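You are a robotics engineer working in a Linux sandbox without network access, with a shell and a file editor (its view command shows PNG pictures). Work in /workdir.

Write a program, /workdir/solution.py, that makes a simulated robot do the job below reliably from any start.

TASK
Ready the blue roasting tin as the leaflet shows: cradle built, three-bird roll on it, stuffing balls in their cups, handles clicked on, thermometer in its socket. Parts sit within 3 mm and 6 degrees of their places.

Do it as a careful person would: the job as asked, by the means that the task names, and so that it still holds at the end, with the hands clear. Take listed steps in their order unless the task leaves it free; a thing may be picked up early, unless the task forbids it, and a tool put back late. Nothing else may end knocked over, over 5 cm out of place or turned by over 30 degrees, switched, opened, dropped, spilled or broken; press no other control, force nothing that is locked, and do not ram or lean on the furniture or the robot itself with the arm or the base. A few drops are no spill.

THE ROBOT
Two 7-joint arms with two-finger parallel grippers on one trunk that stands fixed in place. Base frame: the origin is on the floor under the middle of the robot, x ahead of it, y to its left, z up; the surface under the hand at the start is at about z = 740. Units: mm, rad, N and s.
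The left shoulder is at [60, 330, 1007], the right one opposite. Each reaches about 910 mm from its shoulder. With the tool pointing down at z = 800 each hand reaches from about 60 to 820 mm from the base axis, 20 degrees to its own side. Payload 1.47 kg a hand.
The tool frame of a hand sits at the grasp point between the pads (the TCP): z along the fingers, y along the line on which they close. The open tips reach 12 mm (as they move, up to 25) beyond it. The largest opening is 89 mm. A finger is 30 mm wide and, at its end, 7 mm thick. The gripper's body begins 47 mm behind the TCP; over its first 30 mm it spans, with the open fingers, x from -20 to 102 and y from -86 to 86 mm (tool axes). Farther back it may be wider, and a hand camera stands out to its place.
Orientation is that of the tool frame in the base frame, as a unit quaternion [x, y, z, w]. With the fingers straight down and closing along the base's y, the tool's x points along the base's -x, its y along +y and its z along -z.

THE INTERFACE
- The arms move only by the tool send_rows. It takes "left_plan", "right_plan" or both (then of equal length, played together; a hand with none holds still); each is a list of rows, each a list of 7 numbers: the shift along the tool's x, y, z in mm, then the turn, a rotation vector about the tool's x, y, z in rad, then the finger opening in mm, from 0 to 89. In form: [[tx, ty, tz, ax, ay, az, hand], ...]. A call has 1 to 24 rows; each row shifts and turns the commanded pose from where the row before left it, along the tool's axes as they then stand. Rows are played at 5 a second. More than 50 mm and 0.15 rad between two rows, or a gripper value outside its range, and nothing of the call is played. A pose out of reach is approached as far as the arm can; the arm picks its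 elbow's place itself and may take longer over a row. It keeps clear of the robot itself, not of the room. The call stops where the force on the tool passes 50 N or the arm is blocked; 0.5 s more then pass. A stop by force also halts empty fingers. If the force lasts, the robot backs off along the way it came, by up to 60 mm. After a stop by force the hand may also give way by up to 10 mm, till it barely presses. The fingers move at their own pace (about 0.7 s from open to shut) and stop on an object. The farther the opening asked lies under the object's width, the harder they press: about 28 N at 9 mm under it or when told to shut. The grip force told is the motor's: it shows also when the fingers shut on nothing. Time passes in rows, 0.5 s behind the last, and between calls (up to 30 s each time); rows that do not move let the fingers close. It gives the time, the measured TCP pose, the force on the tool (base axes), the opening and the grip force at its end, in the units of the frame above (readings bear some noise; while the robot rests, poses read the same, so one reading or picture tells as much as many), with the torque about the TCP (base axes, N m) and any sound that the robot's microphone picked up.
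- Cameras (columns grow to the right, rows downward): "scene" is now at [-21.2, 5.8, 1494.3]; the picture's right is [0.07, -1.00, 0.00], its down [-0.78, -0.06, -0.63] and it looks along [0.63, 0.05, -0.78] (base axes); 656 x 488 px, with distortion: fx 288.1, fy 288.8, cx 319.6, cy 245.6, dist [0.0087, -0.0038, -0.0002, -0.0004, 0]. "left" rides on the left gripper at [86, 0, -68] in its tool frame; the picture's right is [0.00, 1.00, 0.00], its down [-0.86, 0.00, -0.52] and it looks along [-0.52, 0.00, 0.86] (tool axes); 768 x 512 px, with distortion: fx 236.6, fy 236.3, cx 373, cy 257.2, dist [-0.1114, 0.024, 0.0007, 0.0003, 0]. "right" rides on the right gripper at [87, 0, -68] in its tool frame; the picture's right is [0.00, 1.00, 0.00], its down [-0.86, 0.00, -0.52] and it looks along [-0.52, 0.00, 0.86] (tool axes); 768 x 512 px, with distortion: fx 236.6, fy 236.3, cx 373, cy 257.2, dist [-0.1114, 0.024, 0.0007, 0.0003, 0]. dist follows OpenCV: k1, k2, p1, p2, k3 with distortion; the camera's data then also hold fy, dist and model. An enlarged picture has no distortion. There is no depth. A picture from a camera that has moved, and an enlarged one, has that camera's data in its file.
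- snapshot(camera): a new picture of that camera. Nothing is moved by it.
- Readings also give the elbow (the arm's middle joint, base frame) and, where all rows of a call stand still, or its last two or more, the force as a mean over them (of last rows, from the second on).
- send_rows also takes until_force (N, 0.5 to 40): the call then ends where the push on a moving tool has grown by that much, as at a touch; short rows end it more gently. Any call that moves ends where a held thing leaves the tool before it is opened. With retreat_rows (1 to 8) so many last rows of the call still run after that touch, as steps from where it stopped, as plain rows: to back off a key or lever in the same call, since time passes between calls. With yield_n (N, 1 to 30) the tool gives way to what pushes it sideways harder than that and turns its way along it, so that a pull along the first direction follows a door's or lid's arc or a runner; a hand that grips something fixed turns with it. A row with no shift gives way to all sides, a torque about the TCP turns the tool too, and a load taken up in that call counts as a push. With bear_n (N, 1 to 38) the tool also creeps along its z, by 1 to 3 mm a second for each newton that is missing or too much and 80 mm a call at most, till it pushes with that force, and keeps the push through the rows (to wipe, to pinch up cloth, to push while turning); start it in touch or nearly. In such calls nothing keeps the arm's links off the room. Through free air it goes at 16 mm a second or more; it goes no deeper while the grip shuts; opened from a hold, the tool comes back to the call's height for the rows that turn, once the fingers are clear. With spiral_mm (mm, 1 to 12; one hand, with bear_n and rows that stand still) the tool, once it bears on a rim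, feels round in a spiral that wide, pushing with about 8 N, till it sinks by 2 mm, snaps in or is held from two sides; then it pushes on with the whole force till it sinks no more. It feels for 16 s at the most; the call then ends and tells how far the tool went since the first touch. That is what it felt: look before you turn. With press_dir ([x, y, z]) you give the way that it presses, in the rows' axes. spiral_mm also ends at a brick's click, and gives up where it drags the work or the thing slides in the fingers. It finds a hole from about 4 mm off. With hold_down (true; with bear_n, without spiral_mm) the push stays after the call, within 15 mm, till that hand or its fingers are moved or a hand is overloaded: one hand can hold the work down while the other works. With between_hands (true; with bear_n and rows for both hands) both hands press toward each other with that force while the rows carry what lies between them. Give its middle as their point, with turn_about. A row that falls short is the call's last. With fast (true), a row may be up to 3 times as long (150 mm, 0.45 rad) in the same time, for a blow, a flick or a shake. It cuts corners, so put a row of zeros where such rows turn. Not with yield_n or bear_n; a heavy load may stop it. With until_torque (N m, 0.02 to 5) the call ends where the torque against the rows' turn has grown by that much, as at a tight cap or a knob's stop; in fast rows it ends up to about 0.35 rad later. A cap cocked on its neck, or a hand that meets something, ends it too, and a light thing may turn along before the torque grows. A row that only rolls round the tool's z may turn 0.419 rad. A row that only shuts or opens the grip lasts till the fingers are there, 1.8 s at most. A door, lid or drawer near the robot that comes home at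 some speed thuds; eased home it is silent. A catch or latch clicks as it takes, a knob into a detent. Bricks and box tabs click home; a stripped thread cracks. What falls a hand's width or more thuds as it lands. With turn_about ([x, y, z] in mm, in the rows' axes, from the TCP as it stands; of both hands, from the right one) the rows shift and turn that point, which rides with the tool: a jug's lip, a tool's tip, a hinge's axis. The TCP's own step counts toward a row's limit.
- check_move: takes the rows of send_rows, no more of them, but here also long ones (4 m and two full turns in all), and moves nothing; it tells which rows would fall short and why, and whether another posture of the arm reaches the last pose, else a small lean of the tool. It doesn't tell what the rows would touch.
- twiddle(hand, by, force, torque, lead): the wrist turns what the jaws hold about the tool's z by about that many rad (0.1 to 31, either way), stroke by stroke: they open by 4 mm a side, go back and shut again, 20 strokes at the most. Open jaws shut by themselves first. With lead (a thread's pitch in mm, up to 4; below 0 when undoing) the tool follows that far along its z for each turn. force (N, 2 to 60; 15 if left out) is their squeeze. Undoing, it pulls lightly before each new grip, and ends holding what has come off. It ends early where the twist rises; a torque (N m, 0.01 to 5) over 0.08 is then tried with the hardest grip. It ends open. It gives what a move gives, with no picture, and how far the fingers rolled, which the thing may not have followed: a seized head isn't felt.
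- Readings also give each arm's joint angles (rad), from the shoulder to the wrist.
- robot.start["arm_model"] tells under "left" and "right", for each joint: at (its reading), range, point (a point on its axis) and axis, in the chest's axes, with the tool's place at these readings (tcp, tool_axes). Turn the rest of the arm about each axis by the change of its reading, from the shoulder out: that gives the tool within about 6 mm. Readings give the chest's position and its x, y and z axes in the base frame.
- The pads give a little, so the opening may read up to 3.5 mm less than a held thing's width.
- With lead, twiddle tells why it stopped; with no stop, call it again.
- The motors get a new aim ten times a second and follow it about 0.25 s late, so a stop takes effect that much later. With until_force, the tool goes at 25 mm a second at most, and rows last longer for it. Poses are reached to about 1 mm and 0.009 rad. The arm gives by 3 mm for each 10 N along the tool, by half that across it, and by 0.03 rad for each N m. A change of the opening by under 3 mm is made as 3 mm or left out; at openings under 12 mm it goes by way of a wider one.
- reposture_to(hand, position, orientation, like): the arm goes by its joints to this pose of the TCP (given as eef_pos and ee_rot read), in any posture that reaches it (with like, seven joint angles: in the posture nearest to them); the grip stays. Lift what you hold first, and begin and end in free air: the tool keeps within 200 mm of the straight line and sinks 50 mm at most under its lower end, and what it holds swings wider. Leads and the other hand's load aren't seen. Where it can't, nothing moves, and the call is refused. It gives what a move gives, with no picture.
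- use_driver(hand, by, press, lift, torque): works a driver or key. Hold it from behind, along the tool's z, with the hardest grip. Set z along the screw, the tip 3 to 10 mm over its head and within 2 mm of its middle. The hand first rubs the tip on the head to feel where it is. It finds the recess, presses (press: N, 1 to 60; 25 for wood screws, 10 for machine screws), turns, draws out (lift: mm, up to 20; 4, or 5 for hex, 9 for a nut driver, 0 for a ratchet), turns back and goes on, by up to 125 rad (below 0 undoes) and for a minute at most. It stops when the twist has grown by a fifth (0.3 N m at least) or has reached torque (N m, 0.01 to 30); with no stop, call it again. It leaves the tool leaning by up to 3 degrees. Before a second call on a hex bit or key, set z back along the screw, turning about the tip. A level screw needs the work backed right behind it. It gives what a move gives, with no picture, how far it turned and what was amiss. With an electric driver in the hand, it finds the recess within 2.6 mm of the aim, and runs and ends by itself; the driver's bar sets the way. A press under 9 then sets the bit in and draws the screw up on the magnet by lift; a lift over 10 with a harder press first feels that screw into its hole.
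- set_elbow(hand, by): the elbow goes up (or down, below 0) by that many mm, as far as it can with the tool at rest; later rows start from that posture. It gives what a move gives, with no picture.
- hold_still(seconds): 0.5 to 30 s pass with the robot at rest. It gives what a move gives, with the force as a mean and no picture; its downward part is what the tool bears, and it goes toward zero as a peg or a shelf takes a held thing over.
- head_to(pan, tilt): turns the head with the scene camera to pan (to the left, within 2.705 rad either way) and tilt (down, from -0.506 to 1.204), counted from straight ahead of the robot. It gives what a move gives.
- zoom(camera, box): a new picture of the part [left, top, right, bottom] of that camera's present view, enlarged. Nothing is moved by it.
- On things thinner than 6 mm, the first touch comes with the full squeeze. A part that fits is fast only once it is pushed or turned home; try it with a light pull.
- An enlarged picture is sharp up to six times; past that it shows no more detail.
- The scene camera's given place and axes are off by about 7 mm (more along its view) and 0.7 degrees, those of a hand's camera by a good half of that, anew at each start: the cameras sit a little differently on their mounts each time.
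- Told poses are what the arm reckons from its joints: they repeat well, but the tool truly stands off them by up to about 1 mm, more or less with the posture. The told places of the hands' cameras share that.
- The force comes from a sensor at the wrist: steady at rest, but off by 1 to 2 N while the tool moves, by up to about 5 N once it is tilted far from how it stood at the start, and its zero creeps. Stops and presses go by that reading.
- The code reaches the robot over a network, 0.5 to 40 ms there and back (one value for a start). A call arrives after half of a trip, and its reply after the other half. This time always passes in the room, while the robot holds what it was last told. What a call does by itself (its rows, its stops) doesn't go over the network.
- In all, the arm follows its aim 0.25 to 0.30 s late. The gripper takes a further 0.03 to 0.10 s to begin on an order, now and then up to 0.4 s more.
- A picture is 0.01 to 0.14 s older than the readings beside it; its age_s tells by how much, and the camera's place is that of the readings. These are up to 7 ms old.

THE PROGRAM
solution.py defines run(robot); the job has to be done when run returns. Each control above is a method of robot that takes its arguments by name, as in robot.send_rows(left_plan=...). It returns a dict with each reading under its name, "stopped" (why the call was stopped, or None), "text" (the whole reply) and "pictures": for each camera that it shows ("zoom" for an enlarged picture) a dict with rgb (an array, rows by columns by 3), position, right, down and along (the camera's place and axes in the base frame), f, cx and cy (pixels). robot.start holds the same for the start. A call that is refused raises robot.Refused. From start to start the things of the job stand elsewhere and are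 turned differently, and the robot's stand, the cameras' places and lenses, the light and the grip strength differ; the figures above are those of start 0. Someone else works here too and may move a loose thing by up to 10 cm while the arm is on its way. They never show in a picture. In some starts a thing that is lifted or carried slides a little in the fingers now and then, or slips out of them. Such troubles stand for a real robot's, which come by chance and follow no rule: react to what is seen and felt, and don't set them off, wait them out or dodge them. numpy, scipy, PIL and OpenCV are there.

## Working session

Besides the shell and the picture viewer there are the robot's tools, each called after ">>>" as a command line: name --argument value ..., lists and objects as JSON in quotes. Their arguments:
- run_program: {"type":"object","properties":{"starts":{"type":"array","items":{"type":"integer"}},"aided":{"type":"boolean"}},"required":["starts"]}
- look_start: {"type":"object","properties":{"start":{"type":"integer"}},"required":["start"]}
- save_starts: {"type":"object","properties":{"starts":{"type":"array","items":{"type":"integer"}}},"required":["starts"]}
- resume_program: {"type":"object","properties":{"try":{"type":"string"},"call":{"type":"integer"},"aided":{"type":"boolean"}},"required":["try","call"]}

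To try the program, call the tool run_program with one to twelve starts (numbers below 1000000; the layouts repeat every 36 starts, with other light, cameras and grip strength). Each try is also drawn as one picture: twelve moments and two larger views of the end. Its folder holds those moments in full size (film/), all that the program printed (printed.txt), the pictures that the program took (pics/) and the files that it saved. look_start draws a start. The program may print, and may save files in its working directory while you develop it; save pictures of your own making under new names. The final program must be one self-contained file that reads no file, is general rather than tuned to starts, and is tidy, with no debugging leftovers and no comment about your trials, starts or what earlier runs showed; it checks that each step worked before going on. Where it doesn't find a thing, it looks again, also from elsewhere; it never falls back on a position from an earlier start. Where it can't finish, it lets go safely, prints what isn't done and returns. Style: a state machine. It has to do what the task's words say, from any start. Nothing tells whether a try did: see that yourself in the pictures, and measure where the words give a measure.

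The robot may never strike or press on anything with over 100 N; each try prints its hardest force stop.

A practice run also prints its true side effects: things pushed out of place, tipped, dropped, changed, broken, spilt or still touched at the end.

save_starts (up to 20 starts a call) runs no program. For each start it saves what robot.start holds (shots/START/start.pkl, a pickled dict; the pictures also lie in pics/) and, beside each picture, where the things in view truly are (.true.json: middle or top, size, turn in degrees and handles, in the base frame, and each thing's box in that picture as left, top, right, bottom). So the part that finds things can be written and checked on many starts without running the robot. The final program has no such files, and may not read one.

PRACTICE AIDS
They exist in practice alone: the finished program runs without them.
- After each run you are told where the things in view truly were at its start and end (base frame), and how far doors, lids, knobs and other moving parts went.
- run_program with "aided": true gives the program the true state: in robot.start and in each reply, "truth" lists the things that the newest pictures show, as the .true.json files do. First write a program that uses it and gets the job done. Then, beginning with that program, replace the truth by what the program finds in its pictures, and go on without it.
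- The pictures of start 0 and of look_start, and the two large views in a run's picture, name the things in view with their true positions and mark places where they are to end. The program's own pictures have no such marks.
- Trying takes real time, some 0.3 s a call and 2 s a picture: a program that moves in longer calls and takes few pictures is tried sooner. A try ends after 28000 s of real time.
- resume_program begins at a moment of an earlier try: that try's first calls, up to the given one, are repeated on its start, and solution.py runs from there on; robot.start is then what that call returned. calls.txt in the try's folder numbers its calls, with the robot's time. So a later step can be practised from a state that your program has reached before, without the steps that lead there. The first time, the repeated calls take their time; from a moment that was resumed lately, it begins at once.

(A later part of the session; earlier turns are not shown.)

```bash
cd /workdir; cat src/80_job.py
```

```text
# ---------------------------------------------------------------- the job

PATIENCE, TOLERANCE = 8, 2.1
PATIENCE = 5  #dev
ROUND_THE_TIN = [(0, 0), (-240, 130), (-240, -130), (0, 280), (0, -280), (170, 130), (170, -130), (-240, 360), (-240, -360)]
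PROBES = [(0.0, 0.0)] + [radius * turn(Z, angle)[:2, 0] for radius, step in ((1.6, 60), (3.1, 36))
                         for angle in range(0, 360, step)]


class State(Enum):
    START = auto()
    CALIBRATE = auto()
    SURVEY = auto()
    SEARCH = auto()
    CONFIRM = auto()
    CHOOSE = auto()
    AIM = auto()
    DRAG = auto()
    GRASP = auto()
    LIFT = auto()
    CARRY = auto()
    SEAT = auto()
    RELEASE = auto()
    CLICK = auto()
    CHECK = auto()
    INSPECT = auto()
    RECOVER = auto()
    FINISH = auto()
    DONE = auto()


def round_about(thing, margin):
    """Points that frame a thing in a picture."""
    skin = thing.kind.shape.skin
    return carry(thing.pose, list(itertools.product(*zip(skin.min(0) - margin, skin.max(0) + margin))))


def squared_up(T):
    """The pose (tool frame) of a part, once the pads have centred it and pressed its sides flat against them."""
    normal = T[:3, np.abs(T[1, :3]).argmax()]
    out = twist([0, 0, 0, *np.degrees(np.cross(normal * np.sign(normal[1]), Y))]) @ T
    out[:3, 3] = T[:3, 3]
    return out


class Job:
    """The state machine. Each state is a method that returns the next state; a Setback leads to RECOVER.

    setbacks, and shifts of parts on the table, are counted since the last part went in. seen is the held part's pose as
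    the hand's camera last had it. leads are spots near which a missing part may be, and suspects may be such parts."""

    def __init__(self, robot):
        self.robot = robot
        self.hands = [Hand(robot, "left"), Hand(robot, "right")]
        self.scene = Camera(robot, "scene")
        self.world = World(tuple(self.hands))
        self.move = self.seen = self.trouble = None
        self.calibrated, self.setbacks, self.shifts = False, 0, 0
        self.inspections, self.leads, self.suspects = [], [], []

    def run(self, state=State.START):
        while state is not State.DONE:
            log("==", state.name); checkpoint(self, state)  #dev
            try:
                state = getattr(self, state.name.lower())()
            except Exception as setback:
                if not isinstance(setback, Setback): import traceback; traceback.print_exc()  #dev
                log("SETBACK", setback); print("setback in", state.name, setback)  #dev
                self.trouble, state = setback, State.FINISH if state is State.RECOVER else State.RECOVER

    # ------------------------------------------------------------ moving and looking

    @property
    def hand(self):
        return self.hands[0]

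    def use(self, hand):
        """Makes this the working hand, with the other one out of the way."""
        if hand is not self.hand:
            self.park()
            self.world.move_tin(self.world.tin.pose @ inverse(self.hand.bias) @ hand.bias)
            self.hands.reverse()

    def swing(self, goal):
        if not self.hand.swing_to(goal):
            raise Setback("the arm was stopped on its way")

    def park(self):
        if not self.hand.parked:
            self.travel(self.hand.gate)
            self.swing(self.hand.rest)
            self.hand.parked = True

    def travel(self, goal):
        """Takes the working hand to goal on a clear path, and brings an elbow that has drifted back up."""
        hand, held, clutter = self.hand, self.world.held, self.world.clutter()
        if hand.parked:
            hand.parked = False
            self.swing(hand.gate)
        if goal is hand.aim:
            return
        legs = plan_path(hand, goal, clutter, carry(held.pose, held.kind.shape.skin[::2]) if held else None)
        if legs is None:
            raise Setback("there is no clear way for the arm")
        for stretch in stretches(legs):
            if not hand.follow(stretch, 160 if held else 220):
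                raise Setback("the arm was stopped on its way")
            drift = np.linalg.norm(hand.elbow - posture(hand.side, hand.aim)[1])
            if drift > np.clip(clutter.round_arm(hand.side, hand.aim) - 20, 25, 70):
                hand.swing_to(hand.aim)

    def overview(self):
        self.park()
        pose, pictures = camera_pose(self.scene.lens), []
        for xs, ys in itertools.product(((150, 530), (530, 930)), ((-520, -140), (-140, 240), (240, 640))):
            pictures.append(self.scene.picture(pose, list(itertools.product(xs, ys, (TABLE, TABLE + 40)))))
        return Overview(from_above(pictures, (120, -560), (1000, 700)))

    def beside(self, hover, step):
        """A free pose about step (tool axes) from hover, on either side; hover itself if there is none."""
        hand, clutter = self.hand, self.world.clutter()
        poses = (raised(hover, up) @ shift(*np.multiply(step, share)) for up in (0, 20) for share in (1, -1, 0.6, -0.6))
        return next((T for T in poses if strain(hand.side, T) < 9 and clutter.round(hand.side, T, hand.opening) > 12),
                    hover)

    def look(self, points, *poses):
        pictures = []
        for T in poses:
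            self.travel(T)
            pictures.append(self.hand.picture(points))
        return pictures

    def find_tin_in(self, picture, span):
        T = self.world.fit([picture], self.world.tin, span)
        if T is None:
            raise Setback("the tin isn't where it was")
        return T

    def sight_tin(self, pictures):
        """Blends these pictures into what is known of the tin's pose (if it has moved, they alone count).

        The cameras' poses are then shifted to match, so that the pictures measure against the tin."""
        world = self.world
        T = world.fit(pictures, world.tin, [6, 6, 1, 0.2, 0.2, 2])
        if T is None or support(pictures, TIN.shape, T) < 0.45:
            raise Setback("the tin isn't where it was")
        change = untwist(inverse(world.tin.pose) @ T)
        world.sightings = 1 if np.linalg.norm(change[:2]) > 4 or abs(change[5]) > 1.2 else world.sightings + 1
        world.move_tin(world.tin.pose @ twist(change * max(1 / world.sightings, 0.4)))
        for picture in pictures:
            picture.pose = world.tin.pose @ inverse(T) @ picture.pose

    # ------------------------------------------------------------ states: getting to know the table

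    def start(self):
        for hand in self.hands:
            hand.parked = hand.parked or (hand.swing_to(hand.gate) and hand.swing_to(hand.rest))
        view = self.overview()
        self.world.room.pose = self.world.find_room(view.picture, 170)
        self.world.find_leaflets(view)
        self.world.find_tin(view)
        return State.CALIBRATE

    def calibrate(self):
        """Corrects the mounts of all cameras by their views of the tin, and measures where the side wall stands."""
        world, tin, reckoned = self.world, self.world.tin, {}
        corner = carry(world.room.pose, [(-40, 40, 0), (-40, -400, 0), (550, 40, 0)])
        for hand in world.hands:
            self.use(hand)
            hand.opening, views = 89.0, []
            for distance, twist_by in ((280, 0), (240, 75), (240, -75)):
                T = viewpoint(hand, world.clutter(), tin.pose[:3, 3], distance, twist_by)
                if T is not None:
                    picture, = self.look(np.r_[round_about(tin, 25), carry(T, FINGERS.points)], T)
                    slide = 18 if views else 48
                    views.append((picture, self.find_tin_in(picture, [slide, slide, 16, 0.7, 0.7, 3])))
                    world.move_tin(views[-1][1])
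            if not views:
                raise Setback("the tin is out of reach")
            fingers = finger_views([picture for picture, _ in views])
            hand.camera.mount, off, tip = calibrate(
                (TIN.shape, [20, 20, 0, 0.2, 0.2, 3], [(picture, tin.pose, T) for picture, T in views]),
                (FINGERS, [0.3, 0.3, 0.3, 0, 0, 0], fingers))
            proofs = [support([picture], TIN.shape, tin.pose @ off) for picture, _ in views]
            proofs.append(np.mean([support([picture], FINGERS, tool @ tip) for picture, tool, _ in fingers]))
            log("mount", hand.name, untwist(hand.camera.mount), pv(tin.pose @ off), "tip", tip[:3, 3], np.round(proofs, 2))  #dev
            if min(proofs) < 0.45 or np.linalg.norm(tip[:3, 3]) > 5:
                raise Setback("the views of the tin and of the fingers don't agree")
            world.move_tin(tin.pose @ off)
            hand.move_tip(tip)
            reckoned[hand] = tin.pose
            if hand.side > 0:
                world.room.pose = world.find_room(*self.look(corner, hand.gate), 45)
        for hand in world.hands:
            hand.bias = inverse(tin.pose) @ reckoned[hand]
        self.park()
        of_tin, of_room = (self.scene.picture(camera_pose(self.scene.lens), points) for points in (round_about(tin, 50), corner))
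        self.scene.mount, *_ = calibrate(
            (TIN.shape, [0.3, 0.3, 0.3, 0.05, 0.05, 0.1], [(of_tin, tin.pose, self.find_tin_in(of_tin, [48, 48, 0, 0, 0, 3]))]),
            (ROOM.shape, [1, 1, 0.3, 0, 0, 0.1], [(of_room, world.room.pose, world.find_room(of_room, 45))]))
        log("mount scene", untwist(self.scene.mount))  #dev
        self.calibrated, world.sightings = True, 1
        return State.SURVEY

    def survey(self):
        world, view = self.world, self.overview()
        world.find_leaflets(view)
        world.find_tin(view)
        world.forget_absent(view)
        self.suspects += world.find_parts(view)
        self.leads += list(world.tin.pose[:2, 3] + ROUND_THE_TIN)
        return State.CARRY if world.held else State.CHOOSE

    def look_round(self, point, distance, frame):
        """Pictures of the points in frame, from several sides of point, with the handiest hand; none if it is out of reach."""
        for hand in sorted(self.hands, key=lambda hand: np.linalg.norm(point - shoulder(hand.side)) - 150 * (hand is self.hand)):
            poses = [viewpoint(hand, self.world.clutter(), point, distance, twist_by) for twist_by in (65, 0, -65)]
            poses = [T for T in poses if T is not None]
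            if len(poses) > 1:
                self.use(hand)
                hand.opening = 89.0
                return self.look(frame, *poses)
        return []

    @property
    def certainty(self):
        """The proof at which a part that was missing counts as found."""
        return 0.52 - 0.02 * self.setbacks

    def search(self):
        """Looks at the table round the next lead, for all that is missing or has shifted."""
        world, point = self.world, np.r_[self.leads.pop(0)[:2], TABLE]
        pictures = self.look_round(point, 290, point + list(itertools.product((-170, 170), (-170, 170), [0])))
        if pictures:
            log("searching", point, [p.number for p in pictures]); _SEARCHES.append((_plain(self, {}, self.robot), point, [(p.number, p.pose, p.tool, p.fingers) for p in pictures])); pickle.dump(_SEARCHES, open("searches.pkl", "wb"))  #dev
            world.take_stock(pictures)
            for kind in PARTS:
                self.suspects += world.find_strays(pictures, kind, point, 190, self.certainty + 0.08)
        return State.CHOOSE

    def confirm(self):
        """Takes a close look at what may be a missing part."""
        thing = self.suspects.pop(0)
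        point = thing.pose[:3, 3]
        pictures = self.look_round(point, 230, round_about(thing, 35)) if self.world.missing(thing.kind) else []
        if pictures:
            log("searching", point, [p.number for p in pictures], "close", thing.kind.name); _SEARCHES.append((_plain(self, {}, self.robot), point, [(p.number, p.pose, p.tool, p.fingers) for p in pictures])); pickle.dump(_SEARCHES, open("searches.pkl", "wb"))  #dev
            self.world.find_strays(pictures, thing.kind, point, 35, self.certainty)
        return State.CHOOSE

    def choose(self):
        world = self.world
        if self.suspects:
            return State.CONFIRM
        if self.leads and any(map(world.missing, PARTS)):
            return State.SEARCH
        world.adopt()
        place, self.leads = world.due(), []
        stage = place and place.kind
        if stage in (ROLL, HANDLE, None) and stage not in self.inspections:
            self.inspections.append(stage)
            return State.INSPECT
        if not place:
            return State.FINISH
        if world.missing(place.kind):
            raise Setback(f"a {place.kind.name} is not in sight")
        if self.shifts > PATIENCE:
            raise Setback(f"shifting the {place.kind.name} doesn't bring it within reach")
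        things = [thing for thing in world.loose if thing.kind is place.kind]
        astray = [thing for thing in things if world.in_tin(thing.pose[:3, 3])]
        self.move = plan_step(world, self.hands, astray or things, place) or plan_step(world, self.hands, things, place)
        if not self.move:
            self.lose_sight_of((astray or things)[0], "can't be brought to its place")
        log("move", self.move.hand.name, place.kind.name, pv(self.move.pick), "->", pv(self.move.put), self.move.place is not None)  #dev
        return State.AIM

    # ------------------------------------------------------------ states: taking a part

    def lose_sight_of(self, thing, why="isn't where it was"):
        self.world.loose.remove(thing)
        self.world.doubts.append(thing)
        self.leads.append(thing.pose[:3, 3])
        raise Setback(f"the {thing.kind.name} {why}")

    def aim(self):
        world, thing, hover = self.world, self.move.thing, backed(self.move.pick)
        self.use(self.move.hand)
        self.hand.opening = self.move.opening
        pictures = self.look(round_about(thing, 22), self.beside(hover, thing.kind.sidestep), hover)
        T = world.fit(pictures, thing, level_span(thing.pose, 10, 6, 3, 1), level_span(thing.pose, 6, 4, 6, 8))
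        if T is None:
            self.lose_sight_of(thing)
        thing.pose = T
        planned, self.move = self.move, plan_step(world, [self.hand], [thing], world.due())
        if not self.move or (planned.grip and not self.move.grip):
            self.shifts += 1
            return State.CHOOSE
        return State.GRASP if self.move.grip else State.DRAG

    def approach(self):
        """Brings the open fingers to the move's pick pose, with a last look at the part on the way."""
        hand, move, thing = self.hand, self.move, self.move.thing
        hand.opening = move.opening
        if max(apart(hand.aim, backed(move.pick))) > 8:
            self.travel(backed(move.pick))
        hand.go(backed(move.pick, 32))
        T = self.world.fit([hand.picture(round_about(thing, 15))], thing, level_span(thing.pose, 8, 5))
        if T is None or apart(T, thing.pose)[0] > 4:
            hand.go(backed(move.pick))
            self.lose_sight_of(thing)
        if hand.feel(move.pick, 15, 4) and hand.pose[2, 3] > move.pick[2, 3] + 1.5:
            hand.go(backed(move.pick))
            raise Setback("the fingers met something on their way down")

    def drag(self):
        hand, move = self.hand, self.move
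        self.approach()
        for _ in range(6):
            if not hand.feel(raised(move.put, hand.aim[2, 3] - move.put[2, 3]), 25, 14):
                break
        hand.go(backed(hand.aim))
        self.world.loose.remove(move.thing)
        self.leads.append(move.put[:3, 3])
        self.shifts += 1
        return State.SURVEY

    def grasp(self):
        world, hand, move, kind = self.world, self.hand, self.move, self.move.thing.kind
        self.approach()
        if move.grip.sink and not hand.stopped:
            hand.feel(backed(move.pick, -move.grip.sink), 3, 1.5)
        if kind.squeeze:
            hand.pinch(move.grip.width - kind.bite, kind.squeeze)
        else:
            hand.open_to(move.grip.width - kind.bite)
        if not self.gripping():
            hand.open_to(move.opening)
            hand.go(backed(move.pick))
            raise Setback(f"the fingers missed the {kind.name}")
        world.loose.remove(move.thing)
        world.held = held = Thing(kind, inverse(hand.pose) @ move.pick @ inverse(move.grip.pose))
        log("held", untwist(held.pose @ move.grip.pose))  #dev
        held.pose[1, 3] = inverse(move.grip.pose)[1, 3]
        if kind in (FRAME, HANDLE):
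            held.pose = squared_up(held.pose)
        if kind is not BALL:
            self.seen = self.fit_held(self.picture_held(), held.pose, (2.5, 1.5, 2.5), (0.7, 1.5, 0.7))
        return State.LIFT

    def gripping(self):
        return 2.5 < self.hand.gap < self.move.grip.width + 3 and self.hand.squeeze > 1

    def picture_held(self):
        held = self.world.held
        return self.hand.picture(round_about(Thing(held.kind, self.hand.pose @ held.pose), 10))

    def fit_held(self, picture, pose, slides, turns):
        """The held part's pose in the tool frame as the picture has it, within slides and turns (tool axes) of pose."""
        kind, axes = self.world.held.kind, np.abs(pose[:3, :3].T).round(1)
        T = self.world.fit([picture], Thing(kind.squashed or kind, picture.tool @ pose), np.r_[axes @ slides, axes @ turns])
        if T is not None: log("  in hand", untwist(inverse(picture.tool) @ T @ self.move.grip.pose))  #dev
        return pose if T is None else inverse(picture.tool) @ T

    def has_slid(self):
        """Whether the held part has moved in the fingers since it was last seen; if so, its pose is corrected."""
        held = self.world.held
        if not self.gripping():
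            raise Setback(f"the {held.kind.name} has slipped out of the fingers")
        if held.kind is BALL:
            return False
        picture, shape = self.picture_held(), (held.kind.squashed or held.kind).shape
        poses = [self.seen, self.fit_held(picture, self.seen, (5, 0, 5), (0, 5, 0)),
                 self.fit_held(picture, self.seen, (15, 0, 15), (0, 25, 0))]
        proofs = [support([picture], shape, picture.tool @ pose) for pose in poses]
        log("  slid?", np.round(proofs, 2))  #dev
        now = poses[np.argmax(proofs - np.array([0, 0.08, 0.13]))]
        if now is self.seen:
            return False
        log("SLID", untwist(now @ inverse(self.seen))); print("slid", held.kind.name, untwist(now @ inverse(self.seen)).round(1))  #dev
        held.pose, self.seen = now @ inverse(self.seen) @ held.pose, now
        return True

    def lift(self):
        hand = self.hand
        if not hand.go(raised(hand.aim, 50), 60):
            raise Setback(f"the {self.world.held.kind.name} didn't come up")
        self.has_slid()
        return State.CARRY

    # ------------------------------------------------------------ states: putting it in its place

    def goal_aside(self):
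        """Where to lay the held part down on the table, or None."""
        world, move, held = self.world, self.move, self.world.held
        planned = move.put @ inverse(move.grip.pose)
        for spots in ([planned] * move.shifts, rest_spots(world, Thing(held.kind, planned))):
            goals = [T @ twin for T in spots for twin in held.kind.twins]
            goal = plan_put(world, self.hand, move.grip.width, goals) if goals else None
            if goal is not None:
                return goal
        return None

    def carry(self):
        world, hand, move, held = self.world, self.hand, self.move, self.world.held
        seat = None if move.grip.rough else plan_put(world, hand, move.grip.width, seats(world, world.due()))
        afresh = held.kind is not FRAME and self.setbacks % 3 == 2
        aside = self.goal_aside() if seat is None or afresh else None
        goal, move.place = (seat, world.due()) if aside is None else (aside, None)
        if goal is None:
            raise Setback(f"there is nowhere to put the {held.kind.name}")
        move.put = goal @ inverse(held.pose)
        self.travel(raised(move.put, 50))
        if move.place:
            on_tin = inverse(world.tin.pose) @ goal
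            self.sight_tin([hand.picture(round_about(world.tin, 10))])
            goal = world.tin.pose @ on_tin
            if held.kind is HANDLE:
                goal = self.over_pegs(goal)
        if self.has_slid():
            return State.CARRY
        move.put = goal @ inverse(held.pose)
        return State.SEAT

    def over_pegs(self, goal):
        """A handle's goal, set over the pegs of its frame as they stand: a frame can lean in its slot."""
        world, hover = self.world, self.hand.aim
        frame = min((part for part in world.placed if part.kind is FRAME), key=lambda part: apart(part.pose, goal)[0])
        pictures = self.look(round_about(frame, 8), self.beside(hover, (0, 45, 0)), self.beside(hover, (0, -45, 0)))
        self.travel(hover)
        T = world.fit(pictures, frame, [2, 2, 2, 0.3, 3, 0.6])
        if T is None:
            raise Setback("a frame isn't in its slot")
        return flat(*carry(T, (0, 0, 87))[:2], goal[2, 3], yaw_of(goal) + wrap(yaw_of(T) - yaw_of(frame.pose)))

    def seat(self):
        hand, move, kind = self.hand, self.move, self.world.held.kind
        entry = move.place.entry if move.place else 3
        if move.place and kind is FRAME:
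            self.tip_in()
        elif move.place and kind in (HANDLE, THERMOMETER):
            self.enter(raised(move.put, entry + 3), 9)
        elif move.place and kind is BALL:
            if self.enter(raised(move.put, 24), 19):
                hand.feel(raised(move.put, 5), 3, 2)
        else:
            hand.settle(raised(move.put, entry + 4))
        if not (move.place and kind is HANDLE):
            hand.feel(raised(hand.aim, move.put[2, 3] - hand.aim[2, 3] - 2.5), *{BALL: (3, 2), ROLL: (3, 3)}.get(kind, (5, 5)))
        height = hand.pose[2, 3] - move.put[2, 3]
        log("seat height", height, "error", hand.pose[:2, 3] - move.put[:2, 3])  #dev
        if not self.gripping():
            raise Setback(f"the {kind.name} has slipped out of the fingers")
        if move.place and height > (4 if kind is FRAME else 7):
            raise Setback(f"the {kind.name} doesn't go down into its place")
        if move.place and kind is THERMOMETER:
            deeper = (raised(move.put, -depth) for depth in (18, 12, 6))
            hand.feel(next((T for T in deeper if self.world.clutter().round_hand(T, hand.gap + 6) > 1.5), hand.aim), 8, 4)
        return State.RELEASE

    def enter(self, above, depth):
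        """Lowers the held part from above by depth; where it is stopped, tries again to the side. True if it had to."""
        hand = self.hand
        for probe in PROBES:
            hand.settle(shift(*probe) @ above)
            if not hand.feel(raised(hand.aim, -depth), 3, 5):
                log("entered at", probe)  #dev
                return any(probe)
            hand.go(raised(hand.aim, above[2, 3] - hand.aim[2, 3]), 30)
            if not self.gripping():
                break
        raise Setback(f"the {self.world.held.kind.name} doesn't find its way in")

    def tip_in(self):
        """Enters a frame in its slot: one corner first, along to the slot's end, and then the other corner."""
        hand, held = self.hand, self.world.held
        frame = self.move.put @ held.pose
        end = -np.sign(frame[:3, 1] @ (frame[:3, 3] - shoulder(hand.side)))

        def tool(inset, height, tilt):
            corner = shift(0, end * 57.8)
            return frame @ corner @ shift(0, -end * inset, height) @ turn(X, -end * tilt) @ inverse(held.pose @ corner)

        self.enter(tool(2.5, 23, 3.5), 8.5)
        correction = shift(*(hand.aim[:3, 3] - tool(2.5, 14.5, 3.5)[:3, 3]))
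        hand.feel(correction @ tool(-1.5, 14.5, 3.5), 3, 2.5)
        correction = shift(*(hand.aim[:3, 3] - tool(0, 14.5, 3.5)[:3, 3]))
        hand.feel(correction @ tool(0, 14.5, 0), 6, 6)
        log("tipped in", correction[:3, 3], hand.pose[2, 3] - self.move.put[2, 3])  #dev

    def release(self):
        world, hand, move = self.world, self.hand, self.move
        move.thing.pose, world.held = hand.pose @ world.held.pose, None
        world.loose.append(move.thing)
        hand.open_to(move.grip.width + move.thing.kind.slack)
        hand.go(backed(hand.aim, 25), 40)
        hand.go(backed(hand.aim, 45))
        if move.place:
            return State.CLICK if move.thing.kind is HANDLE else State.CHECK
        self.shifts += 1
        self.setbacks += self.setbacks % 3 == 2
        return State.CHOOSE

    def click(self):
        """Presses a handle home with the shut fingers: at its middle, and if need be toward each end."""
        hand, hover, handle = self.hand, self.hand.aim, self.move.thing
        lowest = carry(hover, (-13 * np.clip(10 * hover[2, 0], -1, 1), 0, fingertips(0)))
        hand.open_to(0)
        for along in (0, 35, -35):
            above = shift(*(carry(handle.pose, (along, 0, 12)) - lowest)) @ hover
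            hand.go(above)
            clicked = hand.feel(raised(above, -14), 5, 4) and (hand.snapped or hand.press(32))
            log("click", clicked, hand.pose[2, 3] - above[2, 3])  #dev
            hand.go(above, 40)
            if clicked:
                break
        hand.opening = self.move.opening
        hand.go(hover)
        handle.pose = raised(handle.pose, -self.move.place.drop)
        if not clicked:
            raise Setback("the handle doesn't click on")
        return State.CHECK

    def check(self):
        hover, place = self.hand.aim, self.move.place
        self.world.install(self.move.thing, place)
        pictures = self.look(round_about(self.world.tin, 10), hover, self.beside(hover, place.kind.sidestep))
        self.sight_tin(pictures)
        if not self.world.verify(pictures, place, TOLERANCE + 0.2 * self.setbacks):
            self.leads.append(self.world.tin.pose[:3, 3])
            raise Setback(f"the {place.kind.name} doesn't sit right")
        self.setbacks = self.shifts = 0
        return State.CHOOSE

    def inspect(self):
        """Another look at the uppermost parts, which only lie in their places and could have been shifted since."""
        world, hand = self.world, self.hand
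        poses = (viewpoint(hand, world.clutter(), carry(world.tin.pose, (x, 0, 20)), 250) for x in (-50, 50))
        pictures = self.look(round_about(world.tin, 10), *(T for T in poses if T is not None))
        if pictures:
            self.sight_tin(pictures)
            bare = any(thing.kind is ROLL and not world.in_tin(thing.pose[:3, 3]) for thing in world.loose)
            world.verify_shown(pictures, (FRAME, ROD) if bare else (ROLL, BALL))
            self.leads.append(world.tin.pose[:3, 3])
        return State.CHOOSE

    # ------------------------------------------------------------ states: trouble, and the end

    def recover(self):
        world, hand = self.world, self.hand
        self.setbacks += 1
        if self.move:
            self.move.hand.failures += [self.move.put] if world.held else [self.move.pick]
        dropped = world.held and not self.gripping()
        if dropped:
            print("LOST", world.held.kind.name, hand.pose[:3, 3].round(), _CALLS[0]); log("LOST", world.held.kind.name)  #dev
            world.held, self.leads = None, [hand.pose[:3, 3]]
        if not hand.parked and hand.aim[2, 3] < TABLE + 150:
            hand.feel(within_reach(hand.side, raised(hand.aim, 40)), 25, 15)
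        if self.setbacks > PATIENCE:
            return State.FINISH
        if not self.calibrated:
            return State.START
        if dropped:
            return State.INSPECT
        return State.CHOOSE if self.leads and not world.held else State.SURVEY

    def finish(self):
        world, hand = self.world, self.hand
        if world.held:
            with suppress(Exception):
                goal = self.goal_aside()
                self.travel(tool_pose((*free_spots(world)[0], 900), 0) if goal is None
                            else raised(goal @ inverse(world.held.pose), 30))
            with suppress(Exception):
                if not hand.parked:
                    hand.feel(raised(hand.aim, TABLE - carry(hand.aim, world.held.skin)[:, 2].min()), 15, 4)
                    hand.open_to(self.move.opening)
                    hand.go(backed(hand.aim))
                    world.held = None
        with suppress(Exception):
            self.park()
        undone = Counter(place.kind.name for place in world.places if not place.part)
        if undone:
            print(f"Stopped because {self.trouble}. Not in place:", ", ".join(f"{n} x {name}" for name, n in undone.items()))
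        return State.DONE


def run(robot):
    Job(robot).run()
```

```bash
cd /workdir; cat src/60_world.py
```

```text
# ---------------------------------------------------------------- what is known about the table

class Setback(Exception):
    """A step didn't work out."""


class World:
    """Poses are in the base frame, but that of the held part is in the tool frame.

    doubts are finds that a close look did not bear out. sightings counts close looks at the tin where it now stands."""

    def __init__(self, hands=()):
        self.hands, self.steps = hands, leaflet_steps()
        self.room = Thing(ROOM, flat(230, 570, TABLE, 0))
        self.tin = self.tray = self.stand = self.held = None
        self.leaflets, self.racks, self.loose, self.doubts = [], {}, [], []
        self.lumps, self.cached, self.sightings = np.zeros((0, 3)), (None, None), 0

    @property
    def places(self):
        return [place for step in self.steps for place in step]

    @property
    def placed(self):
        return [place.part for place in self.places if place.part]

    def due(self):
        """The next place to fill: of the empty ones in the first unfinished step, the hardest to reach."""
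        def distance(place):
            return min(np.linalg.norm((self.tin.pose @ place.pose)[:3, 3] - shoulder(side)) for side in (1, -1))

        empty = ([place for place in step if not place.part] for step in self.steps)
        return max(next(filter(None, empty), []), key=distance, default=None)

    def missing(self, kind):
        return kind.count - sum(thing.kind is kind for thing in (*self.placed, *self.loose, self.held) if thing)

    def mistakes(self):
        return [thing for thing in self.doubts if sum(overlap(thing, other) for other in self.doubts) > 1]

    def things(self, without=None):
        things = self.room, *self.leaflets, *self.racks.values(), self.tin, self.tray, self.stand, *self.placed, *self.loose
        return [thing for thing in things if thing and thing is not without]

    def clutter(self, without=None):
        things = self.things(without)
        state = (len(self.lumps), *(thing.pose.tobytes() for thing in things))
        if state != self.cached[0]:
            self.cached = state, Clutter(np.concatenate([self.lumps] + [thing.skin for thing in things]))
        return self.cached[1]

    def bounds(self):
        """The corners of the part of the table on which the kit may lie."""
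        return self.room.pose[:2, 3] + [10, -980], self.room.pose[:2, 3] + [770, -10]

    def in_tin(self, point):
        return (np.abs(carry(inverse(self.tin.pose), point)[:2]) < (148, 108)).all()

    def floor(self, point):
        on_tray = self.tray and (np.abs(carry(inverse(self.tray.pose), point)[:2]) < 116).all()
        return TABLE + TIN_FLOOR * bool(on_tray or self.in_tin(point))

    def move_tin(self, T):
        self.tin.pose = flat(*T[:2, 3], TABLE, yaw_of(T))
        for place in self.places:
            if place.part:
                place.part.pose = self.tin.pose @ place.pose

    def install(self, thing, place):
        self.loose.remove(thing)
        place.part, thing.pose = thing, self.tin.pose @ place.pose

    def shade(self, pictures, thing):
        """Tells the pictures what may stand between them and the thing."""
        near = [other for other in self.things(thing) if np.linalg.norm(other.pose[:3, 3] - thing.pose[:3, 3]) < 290]
        for picture in pictures:
            picture.screens = [*picture.fingers, *(solid for other in near for solid in other.solids)]
            if self.held and picture.fingers and thing.kind not in (self.held.kind, self.held.kind.squashed):
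                picture.screens += list(self.held.kind.shape.solids_at(picture.tool @ self.held.pose))

    def fit(self, pictures, thing, *spans):
        """The thing's pose by close pictures, or None if they don't bear it out. A later span has to fit clearly better."""
        kind, best, needed = thing.kind, None, thing.kind.proof
        self.shade(pictures, thing)
        for span in spans:
            T, proof = kind.locate(pictures, thing.pose, span)
            log("  fit", kind.name, pv(T), "moved", untwist(inverse(thing.pose) @ T), "proof", proof)  #dev
            _FITS.append((kind.name, [p.number for p in pictures], [p.pose for p in pictures], T, proof))  #dev
            if proof > needed:
                best, needed = T, proof + 0.07
        return best

    def find_room(self, picture, span):
        T, proof = locate([picture], ROOM.shape, self.room.pose, [span, span, 0, 0, 0, 0], 1.0)
        log("room", pv(T), proof)  #dev
        if proof < 0.2:
            raise Setback("the table's edges are not in sight")
        return T

    def find_leaflets(self, view):
        T, proof = locate([view.picture], LEAFLET.shape, self.room.pose @ shift(608, -430), [100, 100, 0, 0, 0, 3], 1.5)
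        log("leaflet", pv(T), proof)  #dev
        if proof < 0.4:
            raise Setback("the leaflet is not in sight")
        self.leaflets = [Thing(LEAFLET, T), Thing(LEAFLET, T @ shift(-12, -715))]

    def find_tin(self, view):
        if self.tin and self.in_view(view, self.tin, 1.5):
            return
        found = view.hunt(TIN, *self.bounds(), wipe=False)
        if not found:
            raise Setback("the tin is not in sight")
        ends, self.sightings = [found[0].pose @ flip for flip in HALF_TURNS], 0
        if self.placed:
            self.move_tin(min(ends, key=lambda T: apart(T, self.tin.pose)[1]))
        else:
            self.tin = Thing(TIN, max(ends, key=lambda T: support([view.picture], TIN.shape, T)))
        log("tin", pv(self.tin.pose))  #dev

    def share_shown(self, pictures, thing):
        """How much of the thing's outline is in these pictures and not hidden by something else."""
        def count(framed):
            return sum(len(picture.outline(thing.kind.shape, thing.pose, framed=framed)[0]) for picture in pictures)

        self.shade(pictures, thing)
        shown = count(True)
        for picture in pictures:
            picture.screens = []
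        return shown / max(count(False), 1)

    def in_view(self, view, thing, share):
        """Whether the view shows the thing about where it is thought to be, with that share of the usual proof."""
        self.shade([view.whole], thing)
        proof = locate([view.whole], thing.kind.shape, thing.pose, level_span(thing.pose, 5, 0), 1.0)[1]
        log("  in view", thing.kind.name, pv(thing.pose), proof)  #dev
        return bool(proof > share * thing.kind.proof)

    def forget_absent(self, view):
        self.loose = [thing for thing in self.loose
                      if self.share_shown([view.whole], thing) < 0.5 or self.in_view(view, thing, 0.7)]

    def hunt(self, view, kind, count=1):
        things = view.hunt(kind, *self.bounds(), count, self.loose + self.mistakes()) if count > 0 else []
        for thing in things:
            height = thing.pose[2, 3] + self.floor(thing.pose[:3, 3]) - TABLE
            thing.pose[:3, 3] = view.picture.at_height(view.picture.project(thing.pose[:3, 3]), height)
            log("  found", kind.name, pv(thing.pose))  #dev
        return things

    def find_parts(self, view):
        """Adds the loose parts that the view shows clearly to those that are known. Returns those that need a close look."""
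        for thing in (*self.leaflets, self.tin, *self.placed, *self.loose):
            view.cover(thing)
        self.tray = self.tray or next(iter(view.hunt(TRAY, *self.bounds(), wipe=False)), None)
        self.stand = self.stand or next(iter(self.hunt(view, STAND)), None)
        if self.stand:
            view.cover(self.stand)
        for kind in (ROLL, BALL, HANDLE):
            self.loose += self.hunt(view, kind, self.missing(kind))
        for kind, rack in RACKS.items():
            for row in self.hunt(view, rack.row, self.missing(kind) // kind.count):
                self.racks[kind] = Thing(rack.kind, row.pose)
                self.loose += [Thing(kind, row.pose @ slot) for slot in rack.slots]
        suspects = [thing for kind in RACKS for thing in self.hunt(view, kind, self.missing(kind))]
        for thing in filter(None, (self.tray, *self.racks.values())):
            view.cover(thing)
        lumps = view.lumps()
        self.lumps = lumps[lumps[:, 0] > self.bounds()[0][0]]
        view.wipe(morph(view.masks["tinted"] | view.masks["brown"], cv2.MORPH_DILATE, 9))
        if self.missing(THERMOMETER):
            suspects += self.hunt(view, THERMOMETER, 2)
            suspects += [Thing(THERMOMETER, self.stand.pose @ IN_STAND)] if self.stand else []
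        return suspects

    def verify(self, pictures, place, tolerance):
        """Measures a part against its place. One that is off counts as loose again, and one that isn't seen as lost."""
        thing = place.part
        spans = [[6, 6, 1, 0, 0, 0]] if thing.kind is BALL else [[6, 6, 0, 0, 0, 3], [6, 6, 6, 3, 3, 3]]
        T = self.fit(pictures, thing, *spans)
        log("placed", thing.kind.name, None if T is None else untwist(inverse(thing.pose) @ T))  #dev
        if T is not None:
            miss = np.linalg.norm((T - thing.pose)[:3, 3] * [1, 1, 0.6])
            if miss < tolerance or thing.kind is HANDLE:
                return True
            thing.pose = T
            self.loose.append(thing)
        place.part = None
        return False

    def verify_shown(self, pictures, kinds):
        for place in self.places:
            if place.part and place.kind in kinds and self.share_shown(pictures, place.part) > 0.65:
                self.verify(pictures, place, 3.0)

    def adopt(self):
        """Counts loose parts as placed that already sit in a place of the present step."""
        step = next((step for step in self.steps if not all(place.part for place in step)), [])
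        for place, thing in itertools.product(step, self.loose):
            if not place.part and thing.kind is place.kind and thing.kind is not HANDLE and thing in self.loose:
                twins = self.tin.pose @ place.pose @ np.array(place.kind.twins)
                if any(distance < 1.5 and angle < 8 for distance, angle in (apart(T, thing.pose) for T in twins)):
                    self.install(thing, place)

    def take_stock(self, pictures):
        """Checks the known parts against close pictures; those that have gone count as missing."""
        for thing in list(self.loose):
            if self.share_shown(pictures, thing) > 0.65:
                T = self.fit(pictures, thing, level_span(thing.pose, 6, 4, 2, 1))
                if T is None:
                    self.loose.remove(thing)
                else:
                    thing.pose = T

    def could_lie(self, thing):
        """Whether the thing would rest on the table or on something known, rather than be sunk in or float."""
        lowest = thing.skin[:, 2].min() - TABLE
        return -4 < lowest < 8 or (lowest > 0 and self.clutter().gap_to(thing.skin) < 6)

    def find_strays(self, pictures, kind, point, reach, certainty):
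        """Adds the missing parts of a kind that the pictures show for certain within reach of point. Returns likely ones."""
        while self.missing(kind):
            found = strays(self, pictures, kind, point, reach)
            log("strays", kind.name, [(pv(t.pose), round(float(p), 2)) for t, p in found[:4]])  #dev
            if not found or found[0][1] < certainty:
                return [thing for thing, proof in found[:2] if proof > kind.proof]
            thing = found[0][0]
            _FITS.append((kind.name, [p.number for p in pictures], [p.pose for p in pictures], thing.pose, found[0][1]))  #dev
            self.loose.append(thing)
            self.lumps = self.lumps[cKDTree(thing.skin[:, :2]).query(self.lumps[:, :2])[0] > 25]
        return []


def strays(world, pictures, kind, point, reach):
    """Things of a kind that would account for what the known things leave unexplained, with their proof, the best first."""
    known, leads = world.things(), []
    rests = [T for some in kind.rests.values() for T in some] + list(kind.tumbles)
    for picture in pictures:
        picture.screens = [*picture.fingers, *(solid for board in world.leaflets for solid in board.solids)]
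        view = Overview(from_above([picture], point - reach - 130, point + reach + 130))
        view.picture.screens = picture.screens
        view.picture = view.picture.without(known)
        for board in world.leaflets:
            view.cover(board)
        leads += view.leads(kind, kind.colour or "edges", rests, point[:2] - reach, point[:2] + reach, True)[:15]
    views, tried, found = [picture.without(known) for picture in pictures], [], []
    for _, T in sorted(leads, key=lambda lead: -lead[0]):
        if len(tried) < 12 and not any(distance < 10 and angle < 15 for distance, angle in (apart(T, S) for S in tried)):
            tried.append(T)
            T, proof = kind.locate(views, T, level_span(T, 12, 6, 20, 12), 1.0)
            if proof > 0.7 * kind.proof:
                found.append(max((T, proof), kind.locate(views, T, level_span(T, 5, 5, 5, 10)), key=lambda find: find[1]))
    things, others = [], [other for other in world.loose + world.placed if other.kind is kind]
    for T, proof in sorted(found, key=lambda find: -find[1]):
        thing = Thing(kind, T)
        if world.could_lie(thing) and not any(apart(other.pose, T)[0] < 5 for other in others):
            things.append((thing, proof))
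            others.append(thing)
    return things
```

```bash
cd /workdir; cat src/70_plan.py
```

```text
# ---------------------------------------------------------------- choosing grips and paths

HOVER, LEAST_ROOM = 70.0, 0.6


@dataclass(eq=False)
class Move:
    """One hand takes a thing with the tool at pick, and lets go of it with the tool at put.

    place is None where the thing is only shifted, and grip too where the fingers, open by opening, only drag it."""

    hand: Hand
    thing: Thing
    grip: Grip
    opening: float
    pick: np.ndarray
    put: np.ndarray
    place: Place = None
    shifts: bool = True


def backed(T, by=HOVER):
    return T @ shift(0, 0, -by)


class Options:
    """Tool poses for one end of a move, by grip, site and twin. The room round one is checked once it is a favourite.

    The fingers open by spread beyond the grip's width, and the tool needs room to rise by lift."""

    def __init__(self, hand, holds, sites, clutter_at, spread, lift=50):
        self.hand, self.holds, self.clutter_at, self.spread, self.lift = hand, holds, clutter_at, spread, lift
        self.poses = poses = sites @ np.array([grip.pose for grip in holds])[:, None, None]
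        lean = np.degrees(np.arccos(np.clip(-poses[..., 2, 2], -1, 1)))
        heights = sites[..., 2, 3] - sites[..., 2, 3].min(-1, keepdims=True)
        self.costs = np.where(lean < 62, 0.03 * lean + 0.5 * heights, np.inf)
        for variants in (poses, backed(poses), raised(poses, lift)):
            able = np.isfinite(self.costs)
            self.costs[able] += strain(hand.side, variants[able]) / 3
        for T in hand.failures:
            self.costs += 6 * (np.abs(poses - T).max(-2) @ [25, 25, 25, 1] < 9)
        self.checked = np.zeros(self.costs.shape, bool)

    def best(self):
        return self.costs.reshape(len(self.costs), -1).min(1)

    def favourite(self, k):
        return (k, *np.unravel_index(self.costs[k].argmin(), self.costs.shape[1:]))

    def settled(self, k):
        """Whether the favourite with grip k has been checked before; checks it otherwise."""
        index = self.favourite(k)
        if self.checked[index]:
            return True
        T, clutter, shut, room = self.poses[index], self.clutter_at(index[1]), self.holds[k].width, 12.0
        wide, risen = shut + self.spread, raised(T, self.lift)
        for pose, gap in ((T, wide), (T, shut), (backed(T, 20), wide), (backed(T), wide), (raised(T, 0.4 * self.lift), shut),
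                          (risen, shut)):
            room = clutter.round_hand(pose, gap, room) if room > LEAST_ROOM else room
        for pose in (T, backed(T), risen):
            room = min(room, clutter.round_arm(self.hand.side, pose) / 2) if room > LEAST_ROOM else room
        self.costs[index] += 6 / room - 6 / 12 if room > LEAST_ROOM else np.inf
        self.checked[index] = True
        return False


def best_pair(pairs):
    """Of pairs of Options (picks and puts, one pair a hand, the first preferred) the easiest two poses with the same grip.

    Returns the hand, the grip, the site's number and the two poses; None if there are none."""
    holds = pairs[0][0].holds
    extras = np.add.outer(0.7 * np.arange(len(pairs)), [grip.cost for grip in holds])
    totals = np.array([picks.best() + puts.best() for picks, puts in pairs]) + extras
    while np.isfinite(totals.min()):
        choice, k = np.unravel_index(totals.argmin(), totals.shape)
        picks, puts = pairs[choice]
        if all(options.settled(k) for options in sorted((puts, picks), key=lambda options: options.costs.size)):
            pick = picks.favourite(k)
            return picks.hand, holds[k], pick[1], picks.poses[pick], puts.poses[puts.favourite(k)]
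        totals[choice, k] = picks.costs[k].min() + puts.costs[k].min() + extras[choice, k]
    return None


def plan_move(world, hands, things, goals, rough=False):
    """The easiest way to take one of the things to one of the goal poses, or None."""
    kind = things[0].kind
    holds = [grip for grip in kind.grips if rough or not grip.rough]
    starts = np.array([thing.pose for thing in things])[:, None] @ np.array(kind.twins)
    round_thing = functools.cache(lambda k: world.clutter(things[k]))
    round_goal = world.clutter(things[0] if len(things) == 1 else None)
    found = best_pair([(Options(hand, holds, starts, round_thing, kind.margin),
                        Options(hand, holds, np.array(goals)[None], lambda _: round_goal, kind.slack)) for hand in hands])
    if found is None:
        return None
    hand, grip, site, pick, put = found
    return Move(hand, things[site], grip, grip.width + kind.margin, pick, put)


def plan_put(world, hand, width, goals):
    """The best of the goal poses for the thing that the hand holds, or None."""
    held, clutter = world.held, world.clutter()
    puts = Options(hand, [Grip(inverse(held.pose), width)], np.array(goals)[None], lambda _: clutter,
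                   held.kind.slack)
    while np.isfinite(puts.best()[0]):
        if puts.settled(0):
            return goals[puts.favourite(0)[2]]
    return None


def seats(world, place):
    """All the poses in which a part may be let go of at its place."""
    twins = place.kind.twins
    if place.kind is BALL:
        twins = [raised(T, by) for T in spins(Z, (90, 98, 82), HALF_TURNS) for by in (0, 5, 9)]
    return world.tin.pose @ raised(place.pose, place.drop) @ np.array(twins)


def free_spots(world, without=None):
    """Spots on the free table in front of the robot, the handiest first."""
    xs, ys = np.arange(max(world.bounds()[0][0] + 60, 300), 640, 20), np.arange(-300, 400, 20)
    spots = np.array([spot for spot in itertools.product(xs, ys) if world.floor((*spot, 0)) == TABLE])
    spots = spots[cKDTree(world.clutter(without).points[:, :2]).query(spots)[0] > 45]
    return spots[np.argsort(np.linalg.norm((spots - [400, 0]) * [1, 1.3], axis=1))]


def rest_spots(world, thing, count=14):
    """Poses in which the thing could be laid down on the free table."""
    kind, low = thing.kind, world.bounds()[0]
    taken = cKDTree(world.clutter(thing).points[:, :2])
    rest, chosen, poses = list(kind.rests.values())[-1][-1], [], []
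    for spot in free_spots(world, thing):
        if len(chosen) < count and all(np.linalg.norm(spot - other) > 50 for other in chosen):
            turned = [flat(*spot, TABLE, yaw) @ rest for yaw in np.arange(0, kind.period or 1, 30)]
            turned = [T for T in turned if taken.query(carry(T, kind.shape.skin[::5])[:, :2])[0].min() > 25
                      and carry(T, kind.shape.skin)[:, 0].min() > low[0] + 25]
            chosen, poses = chosen + [spot] * bool(turned), poses + turned
    return poses


def plan_relay(world, hands, things, goals):
    """A move to a spot from which a second move reaches one of the goals."""
    kind = things[0].kind
    stops = [Thing(kind, T) for T in rest_spots(world, things[0])]
    for _ in range(4):
        onward = plan_move(world, world.hands, stops, goals) if stops else None
        if not onward:
            return None
        move = plan_move(world, hands, things, onward.thing.pose @ np.array(kind.twins), rough=True)
        if move:
            return move
        stops.remove(onward.thing)
    return None


@functools.cache
def hooks():
    """Poses of the shut fingers just behind a low thing: the origin is on the floor, and x points into the thing's side."""
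    outline, poses = Shape(1.5), []
    for (low, high), k in itertools.product(finger_boxes(0)[:3], (1, -1)):
        outline.box(low * [1, k, 1], high * [1, k, 1], edges=True)
    for lean, bearing, yaw in itertools.product((5, 16, 27, 36, 44, 51), range(0, 360, 30), range(0, 360, 30)):
        T = tool_pose((0, 0, 0), yaw, lean * turn(Z, bearing)[:2, 0])
        points = carry(T, outline.points)
        points = points[points[:, 2] < points[:, 2].min() + 14]
        front = points[points[:, 0] > points[:, 0].max() - 1.5]
        if front[:, 2].min() < points[:, 2].min() + 3 or np.ptp(points[:, 0]) < 50:
            pose = shift(-2.5 - points[:, 0].max(), -front[:, 1].mean(), 2.5 - points[:, 2].min()) @ T
            poses.append(Grip(pose, 0, 0.05 * (20 - np.ptp(front[:, 1])) + 0.03 * np.ptp(points[:, 0])))
    return poses


def pushed(thing, contact, step):
    """Where a thing on the floor goes when a point of it is pushed along by a short step."""
    lever = contact - thing.pose[:3, 3]
    spread = thing.kind.shape.skin.var(0).sum()
    angle = np.degrees(np.cross(lever, step)[2] / (spread + lever[:2] @ lever[:2]))
    return Thing(thing.kind, flat(*contact + step, angle) @ shift(*-contact) @ thing.pose)


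def shoves(world, thing):
    """For each place at a handle's sides and ends: its pose, the poses to which it could be pushed, and what each gains."""
    clutter, spot = world.clutter(thing), free_spots(world)[0]
    base = flat(*thing.pose[:2, 3], world.floor(thing.pose[:3, 3]), yaw_of(thing.pose))
    faces = [flat(along, -9, 0, 90) for along in (0, 25, -25, 52, -52)] + [shift(-66)]
    least = min(clutter.gap_to(thing.skin) - 0.5, 4)

    def remoteness(thing):
        return np.linalg.norm(thing.skin[:, :2] - spot, axis=1).mean() - 2 * min(clutter.gap_to(thing.skin), 12)

    for face in (base @ twin @ face for twin in HALF_TURNS for face in faces):
        ends, gains = [], []
        for skew in (0, 20, -20):
            step, moved = 10 * (face @ turn(Z, skew))[:3, 0], thing
            for count in range(1, 9):
                moved = pushed(moved, face[:3, 3] + (count - 1) * step, step)
                if clutter.gap_to(moved.skin) < least or apart(moved.pose, thing.pose)[1] > 35:
                    break
                gain = remoteness(thing) - remoteness(moved)
                if gain > 4:
                    ends, gains = ends + [shift(*(count + 0.25) * step) @ face], gains + [gain]
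        if ends:
            yield face, np.array(ends), np.array(gains)


def plan_drag(world, hands, things):
    """A move that sets the shut fingers against one of the handles and brings it toward free room, or None."""
    choices = [(thing, *shove) for thing in things for shove in shoves(world, thing)]
    for thing, face, ends, gains in sorted(choices, key=lambda choice: -choice[-1].max()):
        clutter = world.clutter(thing)
        pairs = [[Options(hand, hooks(), sites, lambda _: clutter, 0, 0) for sites in (face[None, None], ends[None])]
                 for hand in hands]
        for _, puts in pairs:
            puts.costs -= 0.08 * gains
        found = best_pair(pairs)
        if found:
            hand, _, _, pick, put = found
            if clutter.round(hand.side, (pick + put) / 2, 0) > LEAST_ROOM:
                return Move(hand, thing, None, 0, pick, put)
    return None


def plan_step(world, hands, things, place):
    """A move straight to the place, or else one that makes such a move possible."""
    goals = seats(world, place)
    move = plan_move(world, hands, things, goals)
    if move:
        move.place, move.shifts = place, False
    move = move or plan_relay(world, hands, things, goals)
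    return move or (plan_drag(world, hands, things) if place.kind is HANDLE else None)


def within_reach(side, T):
    """T, drawn in toward the shoulder as far as the arm needs."""
    inward = unit((shoulder(side) - T[:3, 3]) * [1, 1, 0])
    poses = np.array([shift(*(inward * by)) @ T for by in range(0, 200, 10)])
    return poses[(posture(side, poses)[0][:, 3] > 0.66).argmax()]


def detours(side, A, B):
    """Ways from A to B as lists of stops: straight, then over ever higher arches, then round by chance."""
    def lifted(T, height):
        return within_reach(side, raised(T, height - T[2, 3])) if height > T[2, 3] else T

    for height in (0, 850, 875, 900, 930, 970):
        yield [A, lifted(A, height), lifted(B, height), B]
    random = np.random.default_rng(0)
    for k in range(400):
        stops = []
        for near, far in ((A, B), (B, A)):
            T = (near if random.random() < 0.7 else far).copy()
            T[:3, 3] = near[:3, 3] + (far - near)[:3, 3] * random.uniform(0, 0.5)
            scatter = (30 + k / 3) * random.normal([-0.4, -0.4 * side, 0.8], 0.7)
            scatter[2] = max(scatter[2], min(A[2, 3], B[2, 3]) - T[2, 3])
            stops.append(within_reach(side, shift(*scatter) @ T))
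        yield [A, *stops, B]


def plan_path(hand, goal, clutter, load=None):
    """Straight legs from the hand's pose to goal that keep clear, or None. load: points on what the hand holds."""
    def room(T):
        space = clutter.round(hand.side, T, max(hand.opening, hand.gap), 16)
        if load is not None:
            points = carry(T, load)
            space = min(space, clutter.gap_to(points), points[:, 2].min() - TABLE)
        return space

    def passable(path):
        if np.abs(np.diff(posture(hand.side, path)[0], axis=0)).max() > 0.6:
            return False
        if np.isinf(strain(hand.side, path[2:], 0.15)).any():
            return False
        needs = np.min([0.7 * space - 1 + 0.08 * np.linalg.norm(path[:, :3, 3] - T[:3, 3], axis=1)
                        for T, space in ends], 0)
        return all(room(path[k]) >= min(needs[k], 14) for k in np.random.default_rng(0).permutation(len(path)))

    ends = [(T, room(T)) for T in (hand.aim, goal)]
    for stops in detours(hand.side, hand.aim, goal):
        legs = [sweep(hand.side, A, B) for A, B in zip(stops, stops[1:]) if A is not B]
        if passable(np.concatenate(legs)):
            return legs
    return None


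def stretches(legs):
    """The legs, cut up and grouped so that the tool turns only a little in each group: the elbow drifts as it turns."""
    groups = [[]]
    for leg in legs:
        first, *others = np.array_split(leg, int(sum(apart(A, B)[1] for A, B in zip(leg, leg[1:])) / 50) + 1)
        groups[-1].append(first)
        groups += [[piece] for piece in others]
    return groups


def viewpoint(hand, clutter, point, distance, twist_by=0.0):
    """A pose from which the hand's camera sees the point, the camera's side turned by twist_by from outward."""
    outward = unit((point - shoulder(hand.side))[:2])
    yaw = np.degrees(np.arctan2(outward[1], outward[0])) + twist_by
    for farther, lean, slant in itertools.product((0, 40, 90), (0, 15, 30), (26, 13, 0)):
        T = tool_pose((0, 0, 0), yaw, outward * lean)
        ray = carry(T @ turn(Y, -slant), Z)
        T = shift(*(point - (distance + farther) * ray - carry(T, hand.camera_on_tool[:3, 3]))) @ T
        if strain(hand.side, T) < 3 and clutter.round(hand.side, T, hand.opening) > 18:
            return T
    return None
```

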